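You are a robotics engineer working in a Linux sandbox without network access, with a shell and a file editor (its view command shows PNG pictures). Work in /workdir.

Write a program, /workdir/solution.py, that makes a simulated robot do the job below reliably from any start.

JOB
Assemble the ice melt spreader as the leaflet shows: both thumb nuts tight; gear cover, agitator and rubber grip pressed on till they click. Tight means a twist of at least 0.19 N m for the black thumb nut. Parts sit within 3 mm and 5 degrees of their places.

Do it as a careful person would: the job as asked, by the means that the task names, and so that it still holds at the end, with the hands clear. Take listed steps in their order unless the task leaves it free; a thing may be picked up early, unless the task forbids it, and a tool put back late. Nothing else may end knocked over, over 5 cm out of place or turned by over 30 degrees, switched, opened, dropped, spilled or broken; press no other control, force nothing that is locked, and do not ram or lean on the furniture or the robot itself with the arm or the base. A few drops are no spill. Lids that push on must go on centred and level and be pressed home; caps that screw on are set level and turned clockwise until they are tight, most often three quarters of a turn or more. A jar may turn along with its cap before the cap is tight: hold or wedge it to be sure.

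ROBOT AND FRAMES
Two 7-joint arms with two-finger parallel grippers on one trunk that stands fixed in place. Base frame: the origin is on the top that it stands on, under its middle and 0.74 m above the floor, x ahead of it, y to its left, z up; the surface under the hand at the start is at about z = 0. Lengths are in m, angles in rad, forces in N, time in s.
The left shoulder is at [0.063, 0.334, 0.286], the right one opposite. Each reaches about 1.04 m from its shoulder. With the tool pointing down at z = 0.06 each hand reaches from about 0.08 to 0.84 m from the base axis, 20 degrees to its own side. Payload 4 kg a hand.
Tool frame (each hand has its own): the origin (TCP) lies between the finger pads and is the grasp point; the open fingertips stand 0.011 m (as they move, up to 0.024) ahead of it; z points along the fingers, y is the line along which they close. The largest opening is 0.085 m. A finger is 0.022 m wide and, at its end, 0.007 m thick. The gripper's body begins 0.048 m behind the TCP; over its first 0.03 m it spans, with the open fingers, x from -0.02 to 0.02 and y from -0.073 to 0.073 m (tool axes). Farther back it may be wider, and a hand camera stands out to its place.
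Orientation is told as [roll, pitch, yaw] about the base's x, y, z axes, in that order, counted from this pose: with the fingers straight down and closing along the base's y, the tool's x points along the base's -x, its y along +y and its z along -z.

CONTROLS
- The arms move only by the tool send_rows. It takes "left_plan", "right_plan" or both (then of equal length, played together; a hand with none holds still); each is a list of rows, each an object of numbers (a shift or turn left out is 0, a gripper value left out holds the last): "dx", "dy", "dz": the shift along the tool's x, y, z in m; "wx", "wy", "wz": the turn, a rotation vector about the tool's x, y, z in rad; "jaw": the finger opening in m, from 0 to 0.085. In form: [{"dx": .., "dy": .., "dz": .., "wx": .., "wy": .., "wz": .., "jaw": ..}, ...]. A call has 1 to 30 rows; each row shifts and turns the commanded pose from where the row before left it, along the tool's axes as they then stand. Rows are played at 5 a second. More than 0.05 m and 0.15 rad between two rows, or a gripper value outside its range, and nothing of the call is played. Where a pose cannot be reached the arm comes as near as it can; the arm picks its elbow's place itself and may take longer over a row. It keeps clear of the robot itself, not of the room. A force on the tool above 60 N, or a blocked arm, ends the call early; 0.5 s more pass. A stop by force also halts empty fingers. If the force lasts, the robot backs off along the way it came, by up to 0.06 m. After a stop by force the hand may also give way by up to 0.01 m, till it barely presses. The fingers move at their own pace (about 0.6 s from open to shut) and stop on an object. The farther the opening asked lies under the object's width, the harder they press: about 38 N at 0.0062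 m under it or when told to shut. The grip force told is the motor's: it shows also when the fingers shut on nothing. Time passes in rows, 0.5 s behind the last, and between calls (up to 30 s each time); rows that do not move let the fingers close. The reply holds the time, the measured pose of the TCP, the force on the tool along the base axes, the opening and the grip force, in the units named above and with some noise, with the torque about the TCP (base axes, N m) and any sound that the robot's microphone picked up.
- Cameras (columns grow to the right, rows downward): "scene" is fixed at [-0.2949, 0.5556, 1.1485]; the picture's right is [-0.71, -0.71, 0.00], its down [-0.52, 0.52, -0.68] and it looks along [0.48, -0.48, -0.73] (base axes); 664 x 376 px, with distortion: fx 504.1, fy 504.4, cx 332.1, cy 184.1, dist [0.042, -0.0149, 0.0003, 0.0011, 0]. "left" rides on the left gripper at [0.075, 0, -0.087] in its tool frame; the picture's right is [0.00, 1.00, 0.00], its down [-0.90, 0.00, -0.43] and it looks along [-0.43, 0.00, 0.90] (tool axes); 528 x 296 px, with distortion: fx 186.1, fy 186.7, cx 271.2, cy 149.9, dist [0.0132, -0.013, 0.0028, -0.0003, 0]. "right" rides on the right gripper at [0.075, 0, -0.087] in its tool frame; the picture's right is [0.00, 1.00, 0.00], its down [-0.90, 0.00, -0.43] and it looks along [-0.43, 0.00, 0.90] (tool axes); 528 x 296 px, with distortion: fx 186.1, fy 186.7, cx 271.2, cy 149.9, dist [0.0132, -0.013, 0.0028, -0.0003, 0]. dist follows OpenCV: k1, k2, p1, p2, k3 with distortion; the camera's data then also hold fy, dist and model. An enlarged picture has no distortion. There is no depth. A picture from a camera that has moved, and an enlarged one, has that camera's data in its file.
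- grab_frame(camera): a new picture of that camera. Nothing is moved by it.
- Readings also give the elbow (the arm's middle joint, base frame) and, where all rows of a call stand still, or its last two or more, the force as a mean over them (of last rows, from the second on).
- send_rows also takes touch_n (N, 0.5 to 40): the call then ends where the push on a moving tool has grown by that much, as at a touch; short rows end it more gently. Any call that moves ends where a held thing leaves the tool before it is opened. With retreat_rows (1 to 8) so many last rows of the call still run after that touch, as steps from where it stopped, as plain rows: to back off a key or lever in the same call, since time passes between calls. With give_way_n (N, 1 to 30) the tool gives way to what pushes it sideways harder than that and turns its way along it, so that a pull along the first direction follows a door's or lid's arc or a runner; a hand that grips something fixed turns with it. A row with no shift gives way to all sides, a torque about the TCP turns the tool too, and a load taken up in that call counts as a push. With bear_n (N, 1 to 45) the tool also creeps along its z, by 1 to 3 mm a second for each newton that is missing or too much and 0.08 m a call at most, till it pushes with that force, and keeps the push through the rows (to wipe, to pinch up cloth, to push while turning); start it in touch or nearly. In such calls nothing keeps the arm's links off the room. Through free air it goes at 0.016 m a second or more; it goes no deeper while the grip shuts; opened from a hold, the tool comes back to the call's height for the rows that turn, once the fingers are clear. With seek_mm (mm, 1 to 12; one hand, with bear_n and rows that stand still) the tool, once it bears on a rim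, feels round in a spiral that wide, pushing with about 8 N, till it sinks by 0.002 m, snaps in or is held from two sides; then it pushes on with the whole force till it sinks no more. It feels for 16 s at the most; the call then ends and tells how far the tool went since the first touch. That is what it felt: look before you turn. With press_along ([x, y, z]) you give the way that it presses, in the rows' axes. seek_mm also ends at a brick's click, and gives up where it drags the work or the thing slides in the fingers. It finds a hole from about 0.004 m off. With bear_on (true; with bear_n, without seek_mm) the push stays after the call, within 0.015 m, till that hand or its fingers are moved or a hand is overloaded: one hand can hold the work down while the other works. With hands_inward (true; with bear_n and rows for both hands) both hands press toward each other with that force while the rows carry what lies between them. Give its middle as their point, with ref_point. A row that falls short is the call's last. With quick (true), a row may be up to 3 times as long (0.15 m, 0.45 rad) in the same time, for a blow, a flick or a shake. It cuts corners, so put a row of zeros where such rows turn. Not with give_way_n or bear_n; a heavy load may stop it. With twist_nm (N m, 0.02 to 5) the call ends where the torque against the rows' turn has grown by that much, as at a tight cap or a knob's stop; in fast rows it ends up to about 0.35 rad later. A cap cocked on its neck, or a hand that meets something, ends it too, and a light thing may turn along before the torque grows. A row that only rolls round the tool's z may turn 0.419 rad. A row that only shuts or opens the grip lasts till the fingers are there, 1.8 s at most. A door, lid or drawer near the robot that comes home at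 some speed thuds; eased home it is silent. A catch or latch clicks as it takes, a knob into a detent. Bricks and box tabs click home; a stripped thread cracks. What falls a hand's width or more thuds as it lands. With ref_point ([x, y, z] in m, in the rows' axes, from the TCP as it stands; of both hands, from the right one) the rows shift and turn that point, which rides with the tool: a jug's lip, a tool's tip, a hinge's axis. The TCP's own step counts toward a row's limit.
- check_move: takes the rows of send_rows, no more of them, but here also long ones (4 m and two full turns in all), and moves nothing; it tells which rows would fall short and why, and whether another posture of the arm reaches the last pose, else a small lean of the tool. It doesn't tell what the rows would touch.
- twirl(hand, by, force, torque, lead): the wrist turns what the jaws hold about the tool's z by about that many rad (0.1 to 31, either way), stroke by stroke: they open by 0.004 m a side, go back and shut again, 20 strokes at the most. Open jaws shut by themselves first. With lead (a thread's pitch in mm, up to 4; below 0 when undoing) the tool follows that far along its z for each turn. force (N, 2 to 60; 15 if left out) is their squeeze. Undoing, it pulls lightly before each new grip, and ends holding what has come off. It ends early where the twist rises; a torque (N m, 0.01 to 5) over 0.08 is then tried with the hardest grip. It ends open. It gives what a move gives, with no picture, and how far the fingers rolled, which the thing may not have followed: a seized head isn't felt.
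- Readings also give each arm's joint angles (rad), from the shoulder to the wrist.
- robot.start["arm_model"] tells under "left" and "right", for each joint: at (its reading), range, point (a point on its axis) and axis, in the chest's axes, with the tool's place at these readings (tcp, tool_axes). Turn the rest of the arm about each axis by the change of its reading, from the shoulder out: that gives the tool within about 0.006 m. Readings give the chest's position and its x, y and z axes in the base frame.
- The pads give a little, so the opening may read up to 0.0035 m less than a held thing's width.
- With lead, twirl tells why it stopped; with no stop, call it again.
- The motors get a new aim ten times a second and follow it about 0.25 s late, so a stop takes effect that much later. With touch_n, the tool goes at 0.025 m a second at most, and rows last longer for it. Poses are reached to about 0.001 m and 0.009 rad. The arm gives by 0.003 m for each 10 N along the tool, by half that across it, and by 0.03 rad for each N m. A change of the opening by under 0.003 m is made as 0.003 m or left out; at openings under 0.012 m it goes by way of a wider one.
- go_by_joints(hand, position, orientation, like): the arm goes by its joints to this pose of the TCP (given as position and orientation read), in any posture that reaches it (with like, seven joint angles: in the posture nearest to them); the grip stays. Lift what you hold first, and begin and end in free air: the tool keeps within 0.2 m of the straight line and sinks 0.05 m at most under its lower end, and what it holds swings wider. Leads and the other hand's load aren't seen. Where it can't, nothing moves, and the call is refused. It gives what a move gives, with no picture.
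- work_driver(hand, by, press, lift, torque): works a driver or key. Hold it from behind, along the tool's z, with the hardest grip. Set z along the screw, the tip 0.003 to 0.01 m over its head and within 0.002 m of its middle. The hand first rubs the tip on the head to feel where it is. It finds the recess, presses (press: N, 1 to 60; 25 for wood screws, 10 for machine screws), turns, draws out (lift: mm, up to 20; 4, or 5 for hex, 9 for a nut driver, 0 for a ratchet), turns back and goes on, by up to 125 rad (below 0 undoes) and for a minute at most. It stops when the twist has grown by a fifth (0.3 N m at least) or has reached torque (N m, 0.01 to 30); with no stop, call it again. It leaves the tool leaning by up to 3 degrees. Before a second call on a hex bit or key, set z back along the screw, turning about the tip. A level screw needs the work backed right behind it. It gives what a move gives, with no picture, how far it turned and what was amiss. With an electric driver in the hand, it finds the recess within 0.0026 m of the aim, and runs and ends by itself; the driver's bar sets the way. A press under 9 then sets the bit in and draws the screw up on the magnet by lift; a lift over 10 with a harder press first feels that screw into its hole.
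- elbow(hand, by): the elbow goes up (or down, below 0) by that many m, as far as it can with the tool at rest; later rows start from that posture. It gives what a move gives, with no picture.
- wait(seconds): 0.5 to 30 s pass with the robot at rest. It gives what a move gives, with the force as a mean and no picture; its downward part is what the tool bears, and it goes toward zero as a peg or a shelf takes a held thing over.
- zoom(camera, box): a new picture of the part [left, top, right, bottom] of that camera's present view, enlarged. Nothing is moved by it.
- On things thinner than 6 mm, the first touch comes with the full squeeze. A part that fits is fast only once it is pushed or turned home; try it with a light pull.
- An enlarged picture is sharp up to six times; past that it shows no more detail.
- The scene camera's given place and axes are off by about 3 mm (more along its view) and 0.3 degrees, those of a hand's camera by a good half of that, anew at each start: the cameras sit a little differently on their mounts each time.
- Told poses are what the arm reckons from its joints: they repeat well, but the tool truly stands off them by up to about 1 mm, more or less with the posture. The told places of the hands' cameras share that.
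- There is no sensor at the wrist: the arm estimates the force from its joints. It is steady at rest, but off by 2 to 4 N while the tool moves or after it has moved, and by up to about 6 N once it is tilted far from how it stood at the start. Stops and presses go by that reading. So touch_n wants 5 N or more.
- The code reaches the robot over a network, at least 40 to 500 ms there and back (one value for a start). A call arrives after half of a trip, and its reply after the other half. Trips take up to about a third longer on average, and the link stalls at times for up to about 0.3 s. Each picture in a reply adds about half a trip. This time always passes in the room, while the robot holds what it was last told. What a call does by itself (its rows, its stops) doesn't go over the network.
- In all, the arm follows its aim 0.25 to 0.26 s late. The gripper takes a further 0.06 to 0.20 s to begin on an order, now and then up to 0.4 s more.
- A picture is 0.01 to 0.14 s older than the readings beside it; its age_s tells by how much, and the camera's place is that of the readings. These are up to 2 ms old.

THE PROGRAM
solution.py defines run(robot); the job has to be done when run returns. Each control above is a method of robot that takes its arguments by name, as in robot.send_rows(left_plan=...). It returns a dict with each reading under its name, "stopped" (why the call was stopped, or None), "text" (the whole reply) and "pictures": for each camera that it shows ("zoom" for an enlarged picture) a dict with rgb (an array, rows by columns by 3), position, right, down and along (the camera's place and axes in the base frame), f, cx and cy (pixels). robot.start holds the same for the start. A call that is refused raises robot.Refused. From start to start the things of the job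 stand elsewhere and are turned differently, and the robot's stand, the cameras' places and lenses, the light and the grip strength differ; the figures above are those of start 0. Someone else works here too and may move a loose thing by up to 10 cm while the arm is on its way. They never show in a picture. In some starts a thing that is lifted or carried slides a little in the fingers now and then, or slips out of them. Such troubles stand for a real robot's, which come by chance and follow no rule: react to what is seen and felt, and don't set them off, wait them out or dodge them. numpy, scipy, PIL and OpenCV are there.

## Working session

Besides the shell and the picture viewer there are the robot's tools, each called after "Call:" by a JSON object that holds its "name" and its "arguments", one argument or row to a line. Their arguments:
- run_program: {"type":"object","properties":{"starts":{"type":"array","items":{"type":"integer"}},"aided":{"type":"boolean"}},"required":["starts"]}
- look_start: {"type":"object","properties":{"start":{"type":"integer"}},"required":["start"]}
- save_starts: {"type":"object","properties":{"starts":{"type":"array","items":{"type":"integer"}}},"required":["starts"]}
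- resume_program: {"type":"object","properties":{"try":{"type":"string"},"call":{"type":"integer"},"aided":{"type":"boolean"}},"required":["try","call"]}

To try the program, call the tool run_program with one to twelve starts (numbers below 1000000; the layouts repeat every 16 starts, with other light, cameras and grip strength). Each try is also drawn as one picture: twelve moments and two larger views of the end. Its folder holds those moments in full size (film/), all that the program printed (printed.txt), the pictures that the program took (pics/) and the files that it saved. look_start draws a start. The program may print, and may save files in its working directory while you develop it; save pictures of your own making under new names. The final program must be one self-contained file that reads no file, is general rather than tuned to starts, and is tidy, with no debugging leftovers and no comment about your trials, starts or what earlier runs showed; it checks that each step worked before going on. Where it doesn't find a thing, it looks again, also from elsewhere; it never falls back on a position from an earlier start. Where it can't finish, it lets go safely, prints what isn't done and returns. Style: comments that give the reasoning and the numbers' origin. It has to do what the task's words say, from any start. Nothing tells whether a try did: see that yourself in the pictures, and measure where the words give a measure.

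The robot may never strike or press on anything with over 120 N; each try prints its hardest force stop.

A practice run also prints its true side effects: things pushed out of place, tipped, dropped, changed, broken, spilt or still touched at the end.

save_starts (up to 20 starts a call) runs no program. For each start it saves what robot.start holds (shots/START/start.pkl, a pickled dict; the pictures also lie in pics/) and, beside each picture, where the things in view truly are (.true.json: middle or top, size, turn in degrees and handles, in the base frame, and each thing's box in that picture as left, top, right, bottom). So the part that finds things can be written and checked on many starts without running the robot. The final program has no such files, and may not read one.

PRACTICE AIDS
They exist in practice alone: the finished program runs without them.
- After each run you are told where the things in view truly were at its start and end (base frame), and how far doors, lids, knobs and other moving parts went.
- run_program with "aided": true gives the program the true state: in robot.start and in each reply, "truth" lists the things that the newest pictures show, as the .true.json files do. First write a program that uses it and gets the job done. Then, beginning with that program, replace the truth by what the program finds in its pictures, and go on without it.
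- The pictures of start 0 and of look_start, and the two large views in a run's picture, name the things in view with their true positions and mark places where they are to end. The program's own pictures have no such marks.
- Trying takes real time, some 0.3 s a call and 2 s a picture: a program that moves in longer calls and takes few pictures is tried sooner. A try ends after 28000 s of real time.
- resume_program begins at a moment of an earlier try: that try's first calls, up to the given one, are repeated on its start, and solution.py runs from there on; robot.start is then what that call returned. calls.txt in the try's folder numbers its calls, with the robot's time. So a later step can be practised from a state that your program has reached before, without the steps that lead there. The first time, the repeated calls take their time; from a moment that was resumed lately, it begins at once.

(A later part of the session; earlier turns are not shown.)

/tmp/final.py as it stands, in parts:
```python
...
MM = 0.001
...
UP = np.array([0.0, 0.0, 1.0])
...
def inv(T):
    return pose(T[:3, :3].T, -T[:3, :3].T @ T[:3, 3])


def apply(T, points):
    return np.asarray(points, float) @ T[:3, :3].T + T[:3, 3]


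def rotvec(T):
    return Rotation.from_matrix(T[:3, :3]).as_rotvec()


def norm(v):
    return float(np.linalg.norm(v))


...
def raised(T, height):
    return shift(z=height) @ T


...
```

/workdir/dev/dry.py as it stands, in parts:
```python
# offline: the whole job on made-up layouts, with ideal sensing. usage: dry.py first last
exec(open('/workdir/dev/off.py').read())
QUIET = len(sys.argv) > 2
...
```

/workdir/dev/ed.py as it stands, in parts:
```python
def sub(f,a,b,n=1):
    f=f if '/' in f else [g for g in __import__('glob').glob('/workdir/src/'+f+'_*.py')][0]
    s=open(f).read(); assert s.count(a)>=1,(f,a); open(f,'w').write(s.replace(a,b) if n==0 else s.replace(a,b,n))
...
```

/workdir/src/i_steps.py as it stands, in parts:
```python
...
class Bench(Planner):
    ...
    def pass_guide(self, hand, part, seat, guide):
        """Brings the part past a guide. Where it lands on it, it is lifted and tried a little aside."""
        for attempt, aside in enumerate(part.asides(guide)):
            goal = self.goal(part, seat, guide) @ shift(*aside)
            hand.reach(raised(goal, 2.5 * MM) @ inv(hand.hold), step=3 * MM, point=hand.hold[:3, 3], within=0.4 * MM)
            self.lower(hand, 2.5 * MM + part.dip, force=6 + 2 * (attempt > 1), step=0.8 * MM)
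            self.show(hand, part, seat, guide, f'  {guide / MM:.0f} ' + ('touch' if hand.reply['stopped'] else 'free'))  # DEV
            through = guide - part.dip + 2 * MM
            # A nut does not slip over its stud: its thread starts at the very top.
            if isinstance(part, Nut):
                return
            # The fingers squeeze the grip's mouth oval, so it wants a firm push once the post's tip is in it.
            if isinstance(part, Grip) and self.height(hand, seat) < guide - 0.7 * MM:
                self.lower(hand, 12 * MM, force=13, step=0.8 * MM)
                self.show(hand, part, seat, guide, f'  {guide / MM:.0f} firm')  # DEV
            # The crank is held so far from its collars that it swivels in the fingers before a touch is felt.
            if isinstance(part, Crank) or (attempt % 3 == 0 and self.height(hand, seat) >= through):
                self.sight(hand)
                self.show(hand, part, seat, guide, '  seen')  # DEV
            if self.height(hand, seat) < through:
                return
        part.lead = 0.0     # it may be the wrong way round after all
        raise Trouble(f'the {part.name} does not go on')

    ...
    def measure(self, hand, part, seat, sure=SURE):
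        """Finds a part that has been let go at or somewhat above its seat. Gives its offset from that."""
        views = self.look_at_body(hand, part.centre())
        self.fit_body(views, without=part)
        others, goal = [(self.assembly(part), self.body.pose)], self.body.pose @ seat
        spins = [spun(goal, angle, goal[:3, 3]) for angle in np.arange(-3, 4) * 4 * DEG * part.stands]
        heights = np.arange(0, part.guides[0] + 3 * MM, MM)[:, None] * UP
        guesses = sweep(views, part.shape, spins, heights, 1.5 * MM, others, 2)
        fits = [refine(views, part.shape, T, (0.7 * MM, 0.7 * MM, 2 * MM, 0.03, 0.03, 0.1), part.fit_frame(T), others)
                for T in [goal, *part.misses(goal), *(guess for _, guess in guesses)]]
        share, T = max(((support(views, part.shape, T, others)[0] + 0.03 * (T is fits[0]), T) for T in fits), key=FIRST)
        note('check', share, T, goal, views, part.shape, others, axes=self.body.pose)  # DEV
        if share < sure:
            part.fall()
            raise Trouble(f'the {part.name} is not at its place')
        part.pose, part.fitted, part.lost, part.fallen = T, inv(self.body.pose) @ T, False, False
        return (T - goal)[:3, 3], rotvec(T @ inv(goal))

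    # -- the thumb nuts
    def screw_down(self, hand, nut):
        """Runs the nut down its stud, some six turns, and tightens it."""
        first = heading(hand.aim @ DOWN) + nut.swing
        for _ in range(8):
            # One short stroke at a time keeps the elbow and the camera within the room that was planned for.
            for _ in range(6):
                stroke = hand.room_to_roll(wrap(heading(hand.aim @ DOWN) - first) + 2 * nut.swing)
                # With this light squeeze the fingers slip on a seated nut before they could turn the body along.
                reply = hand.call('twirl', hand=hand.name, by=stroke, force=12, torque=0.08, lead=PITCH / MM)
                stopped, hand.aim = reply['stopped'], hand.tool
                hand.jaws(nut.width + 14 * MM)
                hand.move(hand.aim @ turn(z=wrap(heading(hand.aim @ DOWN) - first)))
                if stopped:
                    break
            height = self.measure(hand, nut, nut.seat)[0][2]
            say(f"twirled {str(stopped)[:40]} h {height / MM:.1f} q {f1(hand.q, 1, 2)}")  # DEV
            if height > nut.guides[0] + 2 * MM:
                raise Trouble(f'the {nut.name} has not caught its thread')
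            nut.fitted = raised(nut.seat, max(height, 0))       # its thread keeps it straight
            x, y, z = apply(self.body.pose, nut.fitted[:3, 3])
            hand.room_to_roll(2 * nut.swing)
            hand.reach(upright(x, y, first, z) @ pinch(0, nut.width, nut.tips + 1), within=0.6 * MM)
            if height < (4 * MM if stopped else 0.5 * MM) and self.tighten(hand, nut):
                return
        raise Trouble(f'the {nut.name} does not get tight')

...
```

```bash
cd /workdir && ls runs | tail -30; grep -h "twirled" runs/10[01]_*/log.txt | cut -c1-80 | head -80; cat dev/ed.py; cat /tmp/pl.py
```

```text
103_start427
103_start428
103_start429
103_start430
104_start419
105_start419
106_start431
106_start432
106_start433
106_start434
106_start435
106_start436
106_start437
106_start438
106_start439
106_start440
106_start441
106_start442
107_start443
107_start444
107_start445
107_start446
107_start447
107_start448
107_start449
107_start450
107_start451
107_start452
107_start453
107_start454
twirled None h 5.5 q 1.20 0.70 0.08 1.38 -0.07 1.08 -1.24
twirled None h 3.3 q 1.21 0.69 0.07 1.41 -0.06 1.05 -1.26
twirled the twist at the wrist rose to the torqu h 0.9 q 1.21 0.69 0.06 1.41 -0.
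twirled None h 6.1 q 1.15 1.03 0.10 0.70 -0.10 1.43 -1.18
twirled None h 4.0 q 1.16 1.02 0.09 0.71 -0.08 1.41 -1.19
twirled the twist at the wrist rose to the torqu h 0.2 q 1.17 1.01 0.09 0.74 -0.
twirled None h 4.6 q 0.15 0.45 -0.43 1.92 0.27 0.84 0.87
twirled None h 2.0 q 0.12 0.45 -0.45 1.93 0.27 0.82 0.88
twirled the twist at the wrist rose to the torqu h -0.8 q 0.12 0.44 -0.45 1.94 0
twirled None h 5.3 q 0.28 0.69 -0.45 1.48 0.34 1.05 1.03
twirled None h 2.1 q 0.27 0.70 -0.47 1.48 0.34 1.05 1.02
twirled the twist at the wrist rose to the torqu h -0.2 q 0.27 0.69 -0.46 1.50 0
twirled None h 6.2 q 0.99 0.87 0.11 1.02 -0.08 1.28 -1.03
twirled None h 4.2 q 0.98 0.86 0.09 1.06 -0.08 1.23 -1.03
twirled the twist at the wrist rose to the torqu h 2.2 q 0.97 0.86 0.09 1.06 -0.
twirled None h 4.3 q 1.14 0.67 0.06 1.44 -0.04 1.06 -1.17
twirled None h 2.7 q 1.13 0.65 0.04 1.47 -0.04 1.01 -1.16
twirled the twist at the wrist rose to the torqu h 0.6 q 1.14 0.65 0.04 1.49 -0.
twirled None h 5.3 q 0.84 0.96 -0.38 0.90 0.33 1.33 1.11
twirled None h 3.2 q 0.82 0.96 -0.40 0.90 0.34 1.32 1.11
twirled the twist at the wrist rose to the torqu h 0.3 q 0.82 0.96 -0.40 0.90 0.
twirled None h 5.5 q 0.26 0.20 0.20 2.26 -0.06 0.69 -1.20
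twirled None h 0.8 q 0.26 0.20 0.20 2.26 -0.06 0.69 -1.21
twirled the twist at the wrist rose to the torqu h 0.3 q 0.26 0.21 0.20 2.27 -0.
twirled None h 5.0 q 1.35 0.70 0.05 1.38 -0.04 1.08 -1.25
twirled None h 1.8 q 1.34 0.69 0.03 1.41 -0.02 1.04 -1.26
twirled the twist at the wrist rose to the torqu h 1.0 q 1.34 0.69 0.02 1.42 -0.
twirled None h 4.6 q 1.21 0.95 0.07 0.87 -0.07 1.33 -1.09
twirled None h 2.8 q 1.21 0.95 0.06 0.87 -0.05 1.32 -1.09
twirled the twist at the wrist rose to the torqu h -1.2 q 1.21 0.95 0.06 0.86 -0
twirled None h 5.2 q 0.00 0.34 -0.38 2.07 0.16 0.75 0.94
twirled None h 3.1 q 0.00 0.35 -0.39 2.06 0.19 0.76 0.90
twirled the twist at the wrist rose to the torqu h 0.9 q 0.01 0.36 -0.39 2.06 0.
twirled None h 5.4 q 0.05 0.59 -0.35 1.63 0.27 0.97 0.93
twirled None h 1.6 q 0.01 0.59 -0.38 1.65 0.26 0.95 0.95
twirled the twist at the wrist rose to the torqu h -0.9 q 0.00 0.60 -0.38 1.65 0
twirled None h 5.3 q -0.09 0.29 -0.29 2.13 0.13 0.74 0.93
twirled None h 2.5 q -0.11 0.29 -0.31 2.14 0.13 0.73 0.93
twirled the twist at the wrist rose to the torqu h 0.9 q -0.12 0.30 -0.31 2.13 0
twirled None h 5.9 q 1.02 0.79 0.10 1.19 -0.07 1.15 -1.06
twirled None h 1.6 q 1.00 0.80 0.09 1.18 -0.07 1.17 -1.07
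twirled the twist at the wrist rose to the torqu h 0.1 q 1.00 0.80 0.08 1.20 -0.
twirled None h 5.9 q 0.08 0.46 -0.47 1.91 0.27 0.83 1.04
twirled None h 2.4 q 0.06 0.46 -0.48 1.90 0.28 0.84 1.04
twirled the twist at the wrist rose to the torqu h 0.5 q 0.07 0.46 -0.48 1.91 0.
twirled None h 4.9 q 0.35 0.59 -0.53 1.70 0.33 0.96 0.96
twirled None h 2.0 q 0.35 0.58 -0.54 1.72 0.36 0.93 0.93
twirled the twist at the wrist rose to the torqu h -0.5 q 0.35 0.59 -0.54 1.72 0
twirled None h 4.8 q 1.07 0.64 0.08 1.49 -0.06 1.02 -1.21
twirled None h 1.3 q 1.07 0.64 0.08 1.51 -0.05 0.99 -1.21
twirled the twist at the wrist rose to the torqu h 0.4 q 1.07 0.63 0.08 1.53 -0.
twirled None h 4.4 q 0.40 0.62 -0.47 1.61 0.33 0.99 0.81
twirled None h 2.5 q 0.39 0.63 -0.48 1.62 0.33 0.98 0.80
twirled the twist at the wrist rose to the torqu h -1.4 q 0.38 0.62 -0.48 1.63 0
twirled None h 5.2 q 0.99 0.73 0.02 1.32 -0.01 1.10 -0.78
twirled None h 1.4 q 0.98 0.72 0.00 1.34 0.01 1.08 -0.79
twirled the twist at the wrist rose to the torqu h 0.7 q 0.98 0.72 -0.00 1.35 0.
twirled None h 5.2 q 1.05 1.07 0.09 0.60 -0.09 1.48 -1.04
twirled None h 1.4 q 1.06 1.05 0.08 0.64 -0.07 1.44 -1.05
twirled the twist at the wrist rose to the torqu h -0.6 q 1.06 1.07 0.08 0.62 -0
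twirled None h 6.7 q 0.66 0.91 -0.37 1.00 0.30 1.27 0.96
twirled None h 2.9 q 0.65 0.92 -0.38 0.99 0.31 1.28 0.97
twirled the twist at the wrist rose to the torqu h 1.2 q 0.66 0.92 -0.38 1.00 0.
twirled None h 6.4 q 0.83 0.86 -0.44 1.13 0.37 1.22 0.91
twirled None h 0.8 q 0.81 0.86 -0.46 1.13 0.37 1.21 0.92
twirled the twist at the wrist rose to the torqu h 0.8 q 0.81 0.87 -0.46 1.13 0.
twirled None h 5.1 q 1.03 0.98 -0.40 0.85 0.35 1.36 1.09
twirled None h 2.3 q 1.02 0.98 -0.42 0.86 0.35 1.35 1.09
twirled the twist at the wrist rose to the torqu h 0.3 q 1.02 0.98 -0.41 0.87 0.
twirled None h 3.4 q 0.20 0.35 0.28 2.03 -0.13 0.78 -0.95
twirled None h 1.4 q 0.19 0.36 0.27 2.03 -0.14 0.77 -0.94
twirled the twist at the wrist rose to the torqu h -0.9 q 0.19 0.36 0.28 2.03 -0
twirled the twist at the wrist rose to the torqu h -0.1 q 0.20 0.36 0.28 2.02 -0
twirled None h 4.4 q 1.19 0.70 0.10 1.38 -0.10 1.07 -1.31
twirled None h 3.7 q 1.19 0.69 0.09 1.39 -0.07 1.06 -1.33
twirled the twist at the wrist rose to the torqu h 0.4 q 1.19 0.70 0.09 1.38 -0.
twirled None h 5.0 q 0.48 0.41 -0.62 2.03 0.30 0.80 0.77
twirled None h 1.6 q 0.51 0.42 -0.62 2.02 0.34 0.81 0.71
twirled the twist at the wrist rose to the torqu h -0.4 q 0.51 0.42 -0.62 2.03 0
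twirled None h 6.0 q 1.32 1.14 0.08 0.45 -0.08 1.56 -1.22
def sub(f,a,b,n=1):
    f=f if '/' in f else [g for g in __import__('glob').glob('/workdir/src/'+f+'_*.py')][0]
    s=open(f).read(); assert s.count(a)>=1,(f,a); open(f,'w').write(s.replace(a,b) if n==0 else s.replace(a,b,n))
def between_marks(f,a,b,new):
    f=f if '/' in f else [g for g in __import__('glob').glob('/workdir/src/'+f+'_*.py')][0]
    s=open(f).read(); i=s.index(a); j=s.index(b,i) if b else len(s); open(f,'w').write(s[:i]+new+s[j:])
import pickle,json
exec(open('/workdir/solution.py').read())
class R: pass
R.start=pickle.load(open('/workdir/shots/445/start.pkl','rb'))
b=Bench(R)
def put(t,c,yaw,T0=np.eye(4)):
    T=turn(z=yaw*DEG)@T0; m=apply(T,t.middle); t.pose=shift(c[0]-m[0],c[1]-m[1])@T; t.lost=False
b.leaflet.pose=upright(0.671+0.025,-0.313,4*DEG); b.room.wall=b.leaflet.pose@shift(0.12)
b.body.lost=False
for p in b.parts[:5]: p.fitted=p.seat; p.lost=False
b.set_body(upright(0.289,-0.3005,2*DEG))
P=b.parts
put(P[6],(0.21,-0.035),0); put(P[7],(0.371,-0.019),0); put(P[8],(0.492,-0.208),0); put(P[10],(0.576,-0.663),0); put(P[11],(0.28,-0.572),0)
P[9].pose=P[9].lying(upright(0.423,-0.45,0)@turn(y=90*DEG)); P[9].lost=False
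nut=P[5]
for dz,tilt in ((0,0),(3,0),(3,1.3),(3,-1.3),(3,3),(5,0)):
    nut.lost=False; nut.fitted=raised(nut.seat,dz*MM)@turn(x=tilt*DEG); nut.pose=b.body.pose@nut.fitted
    b.passages.clear()
    c,h,g=b.plan(nut,nut.pose)
    print(dz,tilt,round(c,2),h and h.name, 'seat only',[round(min(b.best_seat(h,nut,g)[0] for g in nut.grasps() if g.fits),2) for h in b.hands],
          'take',[round(min(b.take_cost(h,nut,nut.pose,g) for g in nut.grasps() if g.fits),2) for h in b.hands])
```

```bash
cd /workdir && cat > /tmp/e.py <<'EOF'
import sys
sys.path.insert(0,'/workdir/dev')
from ed import *
sub('i',"""        if isinstance(part, Nut):
            self.screw_down(hand, part)
        else:
""","""        if isinstance(part, Nut):
            self.screw_down(hand, part)
            felt = 0.0      # it has got tight on the deck
        else:
""")
sub('i',"""        part.pose, part.fitted, part.lost, part.fallen = T, inv(self.body.pose) @ T, False, False
        return (T - goal)[:3, 3], rotvec(T @ inv(goal))
""","""        offset, turned = (T - goal)[:3, 3], rotvec(T @ inv(goal))
        # Its thread keeps a nut straight and centred, though a fit to so small a part is off by a degree or two.
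        if isinstance(part, Nut) and offset[2] < part.guides[0] + 2 * MM and norm(offset[:2]) < 4 * MM:
            T = raised(goal, max(offset[2], 0))
        part.pose, part.fitted, part.lost, part.fallen = T, inv(self.body.pose) @ T, False, False
        return offset, turned
""")
sub('i',"""            nut.fitted = raised(nut.seat, max(height, 0))       # its thread keeps it straight
            x, y, z = apply(self.body.pose, nut.fitted[:3, 3])
""","""            x, y, z = apply(self.body.pose, nut.seat[:3, 3] + max(height, 0) * UP)
""")
EOF
python3 /tmp/e.py && grep -n "fitted" src/*.py | head -60; grep -h "^.*checked" runs/10[01]_*/log.txt | head -5; python3 - <<'EOF'
import glob,re
import numpy as np
v=[];hs=[]
for f in sorted(glob.glob('/workdir/runs/*/log.txt'))[-80:]:
    L=open(f).read().split('\n')
    last=None
    for l in L:
        if 'idle' in l and 'twists' in l: last='nut'
        elif 'checked' in l and last=='nut':
            n=[float(x) for x in re.findall(r'-?\d+\.\d+',l.split('checked')[1])]
            v.append(n[:6]); last=None
v=np.array(v); print(len(v)); print('xy',np.sort(np.hypot(v[:,0],v[:,1]))[-8:]); print('z',np.sort(v[:,2])[[0,1,2,-5,-4,-3,-2,-1]]); print('lean',np.sort(np.hypot(v[:,3],v[:,4]))[-8:])
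EOF
```

```text
src/a_0head.py:4:of its edges is then fitted to enlarged pictures. For each part a hand and a grasp are chosen that have
src/f_table.py:58:        self.fitted = None              # its pose in the body's frame once it is mounted there
src/f_table.py:88:        return min(grasp.width + (18 if self.fitted is None else 9) * MM, WIDE)
src/f_table.py:129:        height = np.inf if self.fitted is None else self.fitted[2, 3] - self.seat[2, 3]
src/f_table.py:164:        self.lost, self.fallen, self.fitted, self.pose = True, True, None, self.lying(self.pose)
src/f_table.py:303:        return self.fitted is not None and self.fitted[2, 3] - self.seat[2, 3] < self.guides[0] + 2 * MM
src/g_search.py:83:        return [part for part in self.parts if part.fitted is not None]
src/g_search.py:86:        return Group([(self.body.shape, np.eye(4))] + [(p.shape, p.fitted) for p in self.mounted() if p is not without])
src/g_search.py:91:            part.pose = T @ part.fitted
src/g_search.py:291:        """The fitted pose, set on the table unless another thing props the part. A fit errs by up to 7 mm in
src/g_search.py:380:                    other.lost |= other.fitted is None and all(hand.held is not other for hand in self.hands)
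src/h_plan.py:154:            part.fitted, part.pose = part.seat, T @ part.seat
src/h_plan.py:156:            part.fitted, part.pose = None, before
src/i_steps.py:38:        self.set_body(self.right_way_round(self.body, shape, views, T, others) if self.parts[1].fitted is None else T)
src/i_steps.py:60:            spindle.pose, spindle.fitted = T, inv(self.body.pose) @ T
src/i_steps.py:74:        if radius > 10 * MM and part.fitted is None:
src/i_steps.py:105:        hand.held, hand.hold, hand.grasp, part.fitted = part, inv(hand.tool) @ part.pose, grasp, None
src/i_steps.py:286:        hand.held, part.fitted = None, inv(self.body.pose) @ part.pose
src/i_steps.py:315:        part.pose, part.fitted, part.lost, part.fallen = T, inv(self.body.pose) @ T, False, False
src/i_steps.py:460:            if part.fitted is None and not self.takes(part, part.pose, part.grasps()):
src/i_steps.py:509:        part.fitted = seat
src/i_steps.py:519:            hand.held.fitted, hand.held = inv(self.body.pose) @ hand.held.pose, None
src/i_steps.py:579:        print(f'Given up, as {trouble}. Not fitted: {", ".join(part.name for part in left)}.')
checked -0.5 -0.6 2.4 rot 0.3 -0.1 -0.1
checked -0.0 0.8 2.1 rot 1.0 0.0 0.0
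checked -0.2 0.1 -0.7 rot -0.5 0.2 -0.1
checked 0.6 -0.1 -0.2 rot -0.4 -0.2 -0.5
checked -0.0 -0.4 0.6 rot -0.1 -1.0 -0.2
126
xy [1.3        1.31529464 1.52970585 1.65529454 1.7        1.77200451
 1.97989899 2.02237484]
z [-1.9 -1.2 -1.1  2.2  2.3  2.3  2.5  2.5]
lean [3.25576412 3.50142828 3.57351368 3.62353419 3.75765885 4.11096096
 4.90407993 5.09901951]
```

```bash
cd /workdir && sed -n 40,175p src/f_table.py
```

```text
def flat_place(xs, ys, zs, direction, width, T=np.eye(4)):
    return apply(T, np.array(list(itertools.product(xs, ys, zs))) * MM), T[:3, :3] @ direction, width * MM


class Loose(Thing):
    """A thing that stands loose on the table. It has this colour, and it looks the same again after a
    turn by period degrees (0: after any turn)."""

    plain = 0.72        # the share of its edges that tells it from anything else on the table
    play = (0.7 * MM, 0.004)        # the doubt in its height and its lean while it lies as usual

    def __init__(self, name, shape, colour, period):
        super().__init__(name, shape)
        self.colour, self.period = colour, period * DEG
        self.lost = True                # it has to be looked for; its last pose tells where to begin
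        self.fallen = False             # it may lie any way up
        self.fitted = None              # its pose in the body's frame once it is mounted there
        self.lead = 0.0                 # by what share of its edges its pose has beaten the look-alike

    def mark(self):
        """The points that enclose what has its colour."""
        return self.outline

    def rests(self):
        """The ways in which it may lie on the table, as poses at the origin."""
        return [np.eye(4)]

    def spins(self, rest):
        """Headings to try for it, so close that none of its points moves by over 8 mm between two."""
        period = self.period if lean(rest) < 0.1 else 2 * np.pi
        step = 15 * DEG if self.fallen else min(8 * MM / self.radius, 15 * DEG)
        return np.linspace(0, period, 1 + int(period / step), endpoint=False)

    def freedom(self):
        """How far a fit may move it from a fair guess."""
        height, tilt = (1.5 * MM, 0.05) if self.fallen else self.play
        return 3 * MM, 3 * MM, height, tilt, tilt, 0.1

    def fit_frame(self, T):
        return shift(*self.centre(T))

    def hover(self):
        return HOVER

    def opening(self, grasp):
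        """How far the fingers are opened to take it; within the assembly there is little room."""
        return min(grasp.width + (18 if self.fitted is None else 9) * MM, WIDE)

    def twin(self, T):
        """Another pose in which it looks much like it does at T, if there is one."""
        return None


class Body(Loose):
    placed = False      # whether it has been pushed to a better stand, or needs none
    plain = 0.68        # it has many edges, so chance matches fewer of them

    def twin(self, T):
        return T @ turn(z=np.pi)

    def grasps(self):
        """It can be pushed over the table by the gearbox's flat sides."""
        width = 68 * MM
        return [Grasp(shift(x * MM) @ turn(z=yaw) @ pinch(tilt, width, 38), width, abs(tilt) / 15 + abs(x) / 20, False)
                for x in (-6, 0, 6) for yaw in (0, np.pi) for tilt in (0, 12, -12, 24, -24)]


class Part(Loose):
    """A part that stands on the table and is taken from above by a round hub.

    seat is its pose in the body's frame. width is the hub's, tips the fingertips' height on the part,
    and guides the heights above its seat at which it meets a shaft, post or rim (all in millimetres)."""

    stands = True
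    swing = 0.0         # how far the hand rolls to and fro at the seat
    dip = 4.5 * MM      # how far it is lowered past a guide before it counts as through
    square = 2.8 * DEG  # how far it may stand turned without a second try: 5 degrees less a look's error
    tilts = (0, 15, -15, 30, -30, 45, -45)

    def __init__(self, name, shape, colour, period, seat, width, tips, guides, clicks=False, on_spindle=False):
        super().__init__(name, shape, colour, period)
        self.seat, self.clicks, self.on_spindle = seat, clicks, on_spindle
        self.width, self.tips, self.guides = width * MM, tips, np.array(guides) * MM
        self.clicked = False

    def is_on(self):
        """Whether it is so far on that it is only to be set right, since pulling might lift the body."""
        height = np.inf if self.fitted is None else self.fitted[2, 3] - self.seat[2, 3]
        return self.clicked or height < (self.guides[-1] - 1.5 * MM if self.clicks else 5 * MM)

    def usable(self, hold):
        """Whether it can be put in while it has this pose in the tool frame."""
        return True

    def grasps(self):
        return [Grasp(turn(z=yaw) @ pinch(tilt, self.width, self.tips), self.width, abs(tilt) / 15, True)
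                for tilt in self.tilts for yaw in np.arange(24) * 15 * DEG]

    def seats(self):
        """The poses in the body's frame that all count as its seat."""
        return [self.seat @ turn(z=a) for a in np.arange(0, 2 * np.pi - 1e-6, self.period or 15 * DEG)]

    def asides(self, guide):
        """Where it is tried at a guide, one after the other, as offsets in its own frame. The spindle's
        chamfer finds a hole from 1.5 mm off, so the tries may lie farther apart there."""
        return DITHER * (2.5 if self.on_spindle and guide == self.guides[0] else 1)

    def misses(self, T):
        """Other poses in which it may have come to rest when it was meant to take the pose T."""
        return []

    def lying(self, T):
        """Its pose when it lies as usual on the bare table, at the place and heading of T."""
        return upright(*T[:2, 3], heading(T))

    def squeezed(self, direction, width):
        """Its shape between fingers that close along this direction and stand so far apart."""
        return self.shape

    # -- after a fall

    def fall(self):
        self.lost, self.fallen, self.fitted, self.pose = True, True, None, self.lying(self.pose)

    def resting(self, tilt, spin=0.0):
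        """The pose at the origin in which it touches the table, with this lean and this roll."""
        T = turn(y=tilt) @ turn(z=spin)
        return raised(T, -apply(T, self.corners)[:, 2].min())

    def tumbles(self):
        """Poses in which it touches the table, about 15 degrees apart."""
        step = 15 * DEG
        counts = {tilt: max(1, round(self.period * np.sin(tilt) / step)) for tilt in np.arange(13) * step}
        return [self.resting(tilt, self.period * i / count) for tilt, count in counts.items() for i in range(count)]
```

```bash
cd /workdir && cat > /tmp/e.py <<'EOF'
import sys
sys.path.insert(0,'/workdir/dev')
from ed import *
sub('i',"""        # Its thread keeps a nut straight and centred, though a fit to so small a part is off by a degree or two.
        if isinstance(part, Nut) and offset[2] < part.guides[0] + 2 * MM and norm(offset[:2]) < 4 * MM:
""","""        # Its thread keeps a nut straight and centred, though a fit to so small a part leans by some degrees.
        if isinstance(part, Nut) and offset[2] < part.guides[0] + 2 * MM:
""")
EOF
python3 /tmp/e.py && python3 dev/final.py && diff bak/solution_v7.py solution.py; cp solution.py bak/solution_v8.py; cp -r src bak/src_v8; md5sum solution.py
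```

```text
undefined set()
unused set()
attributes never read set()
  in twin unused set() {'T'}
  in usable unused set() {'hold'}
  in misses unused set() {'T'}
  in squeezed unused set() {'width', 'direction'}
  in asides unused set() {'guide'}
  in asides unused set() {'guide'}
2743 lines; 0 over 120
2457a2458
>             felt = 0.0      # it has got tight on the deck
2477a2479,2482
>         offset, turned = (T - goal)[:3, 3], rotvec(T @ inv(goal))
>         # Its thread keeps a nut straight and centred, though a fit to so small a part leans by some degrees.
>         if isinstance(part, Nut) and offset[2] < part.guides[0] + 2 * MM:
>             T = raised(goal, max(offset[2], 0))
2479c2484
<         return (T - goal)[:3, 3], rotvec(T @ inv(goal))
---
>         return offset, turned
2500,2501c2505
<             nut.fitted = raised(nut.seat, max(height, 0))       # its thread keeps it straight
<             x, y, z = apply(self.body.pose, nut.fitted[:3, 3])
---
>             x, y, z = apply(self.body.pose, nut.seat[:3, 3] + max(height, 0) * UP)
cee54f4f802fdc437685e99a258faf83  solution.py
```

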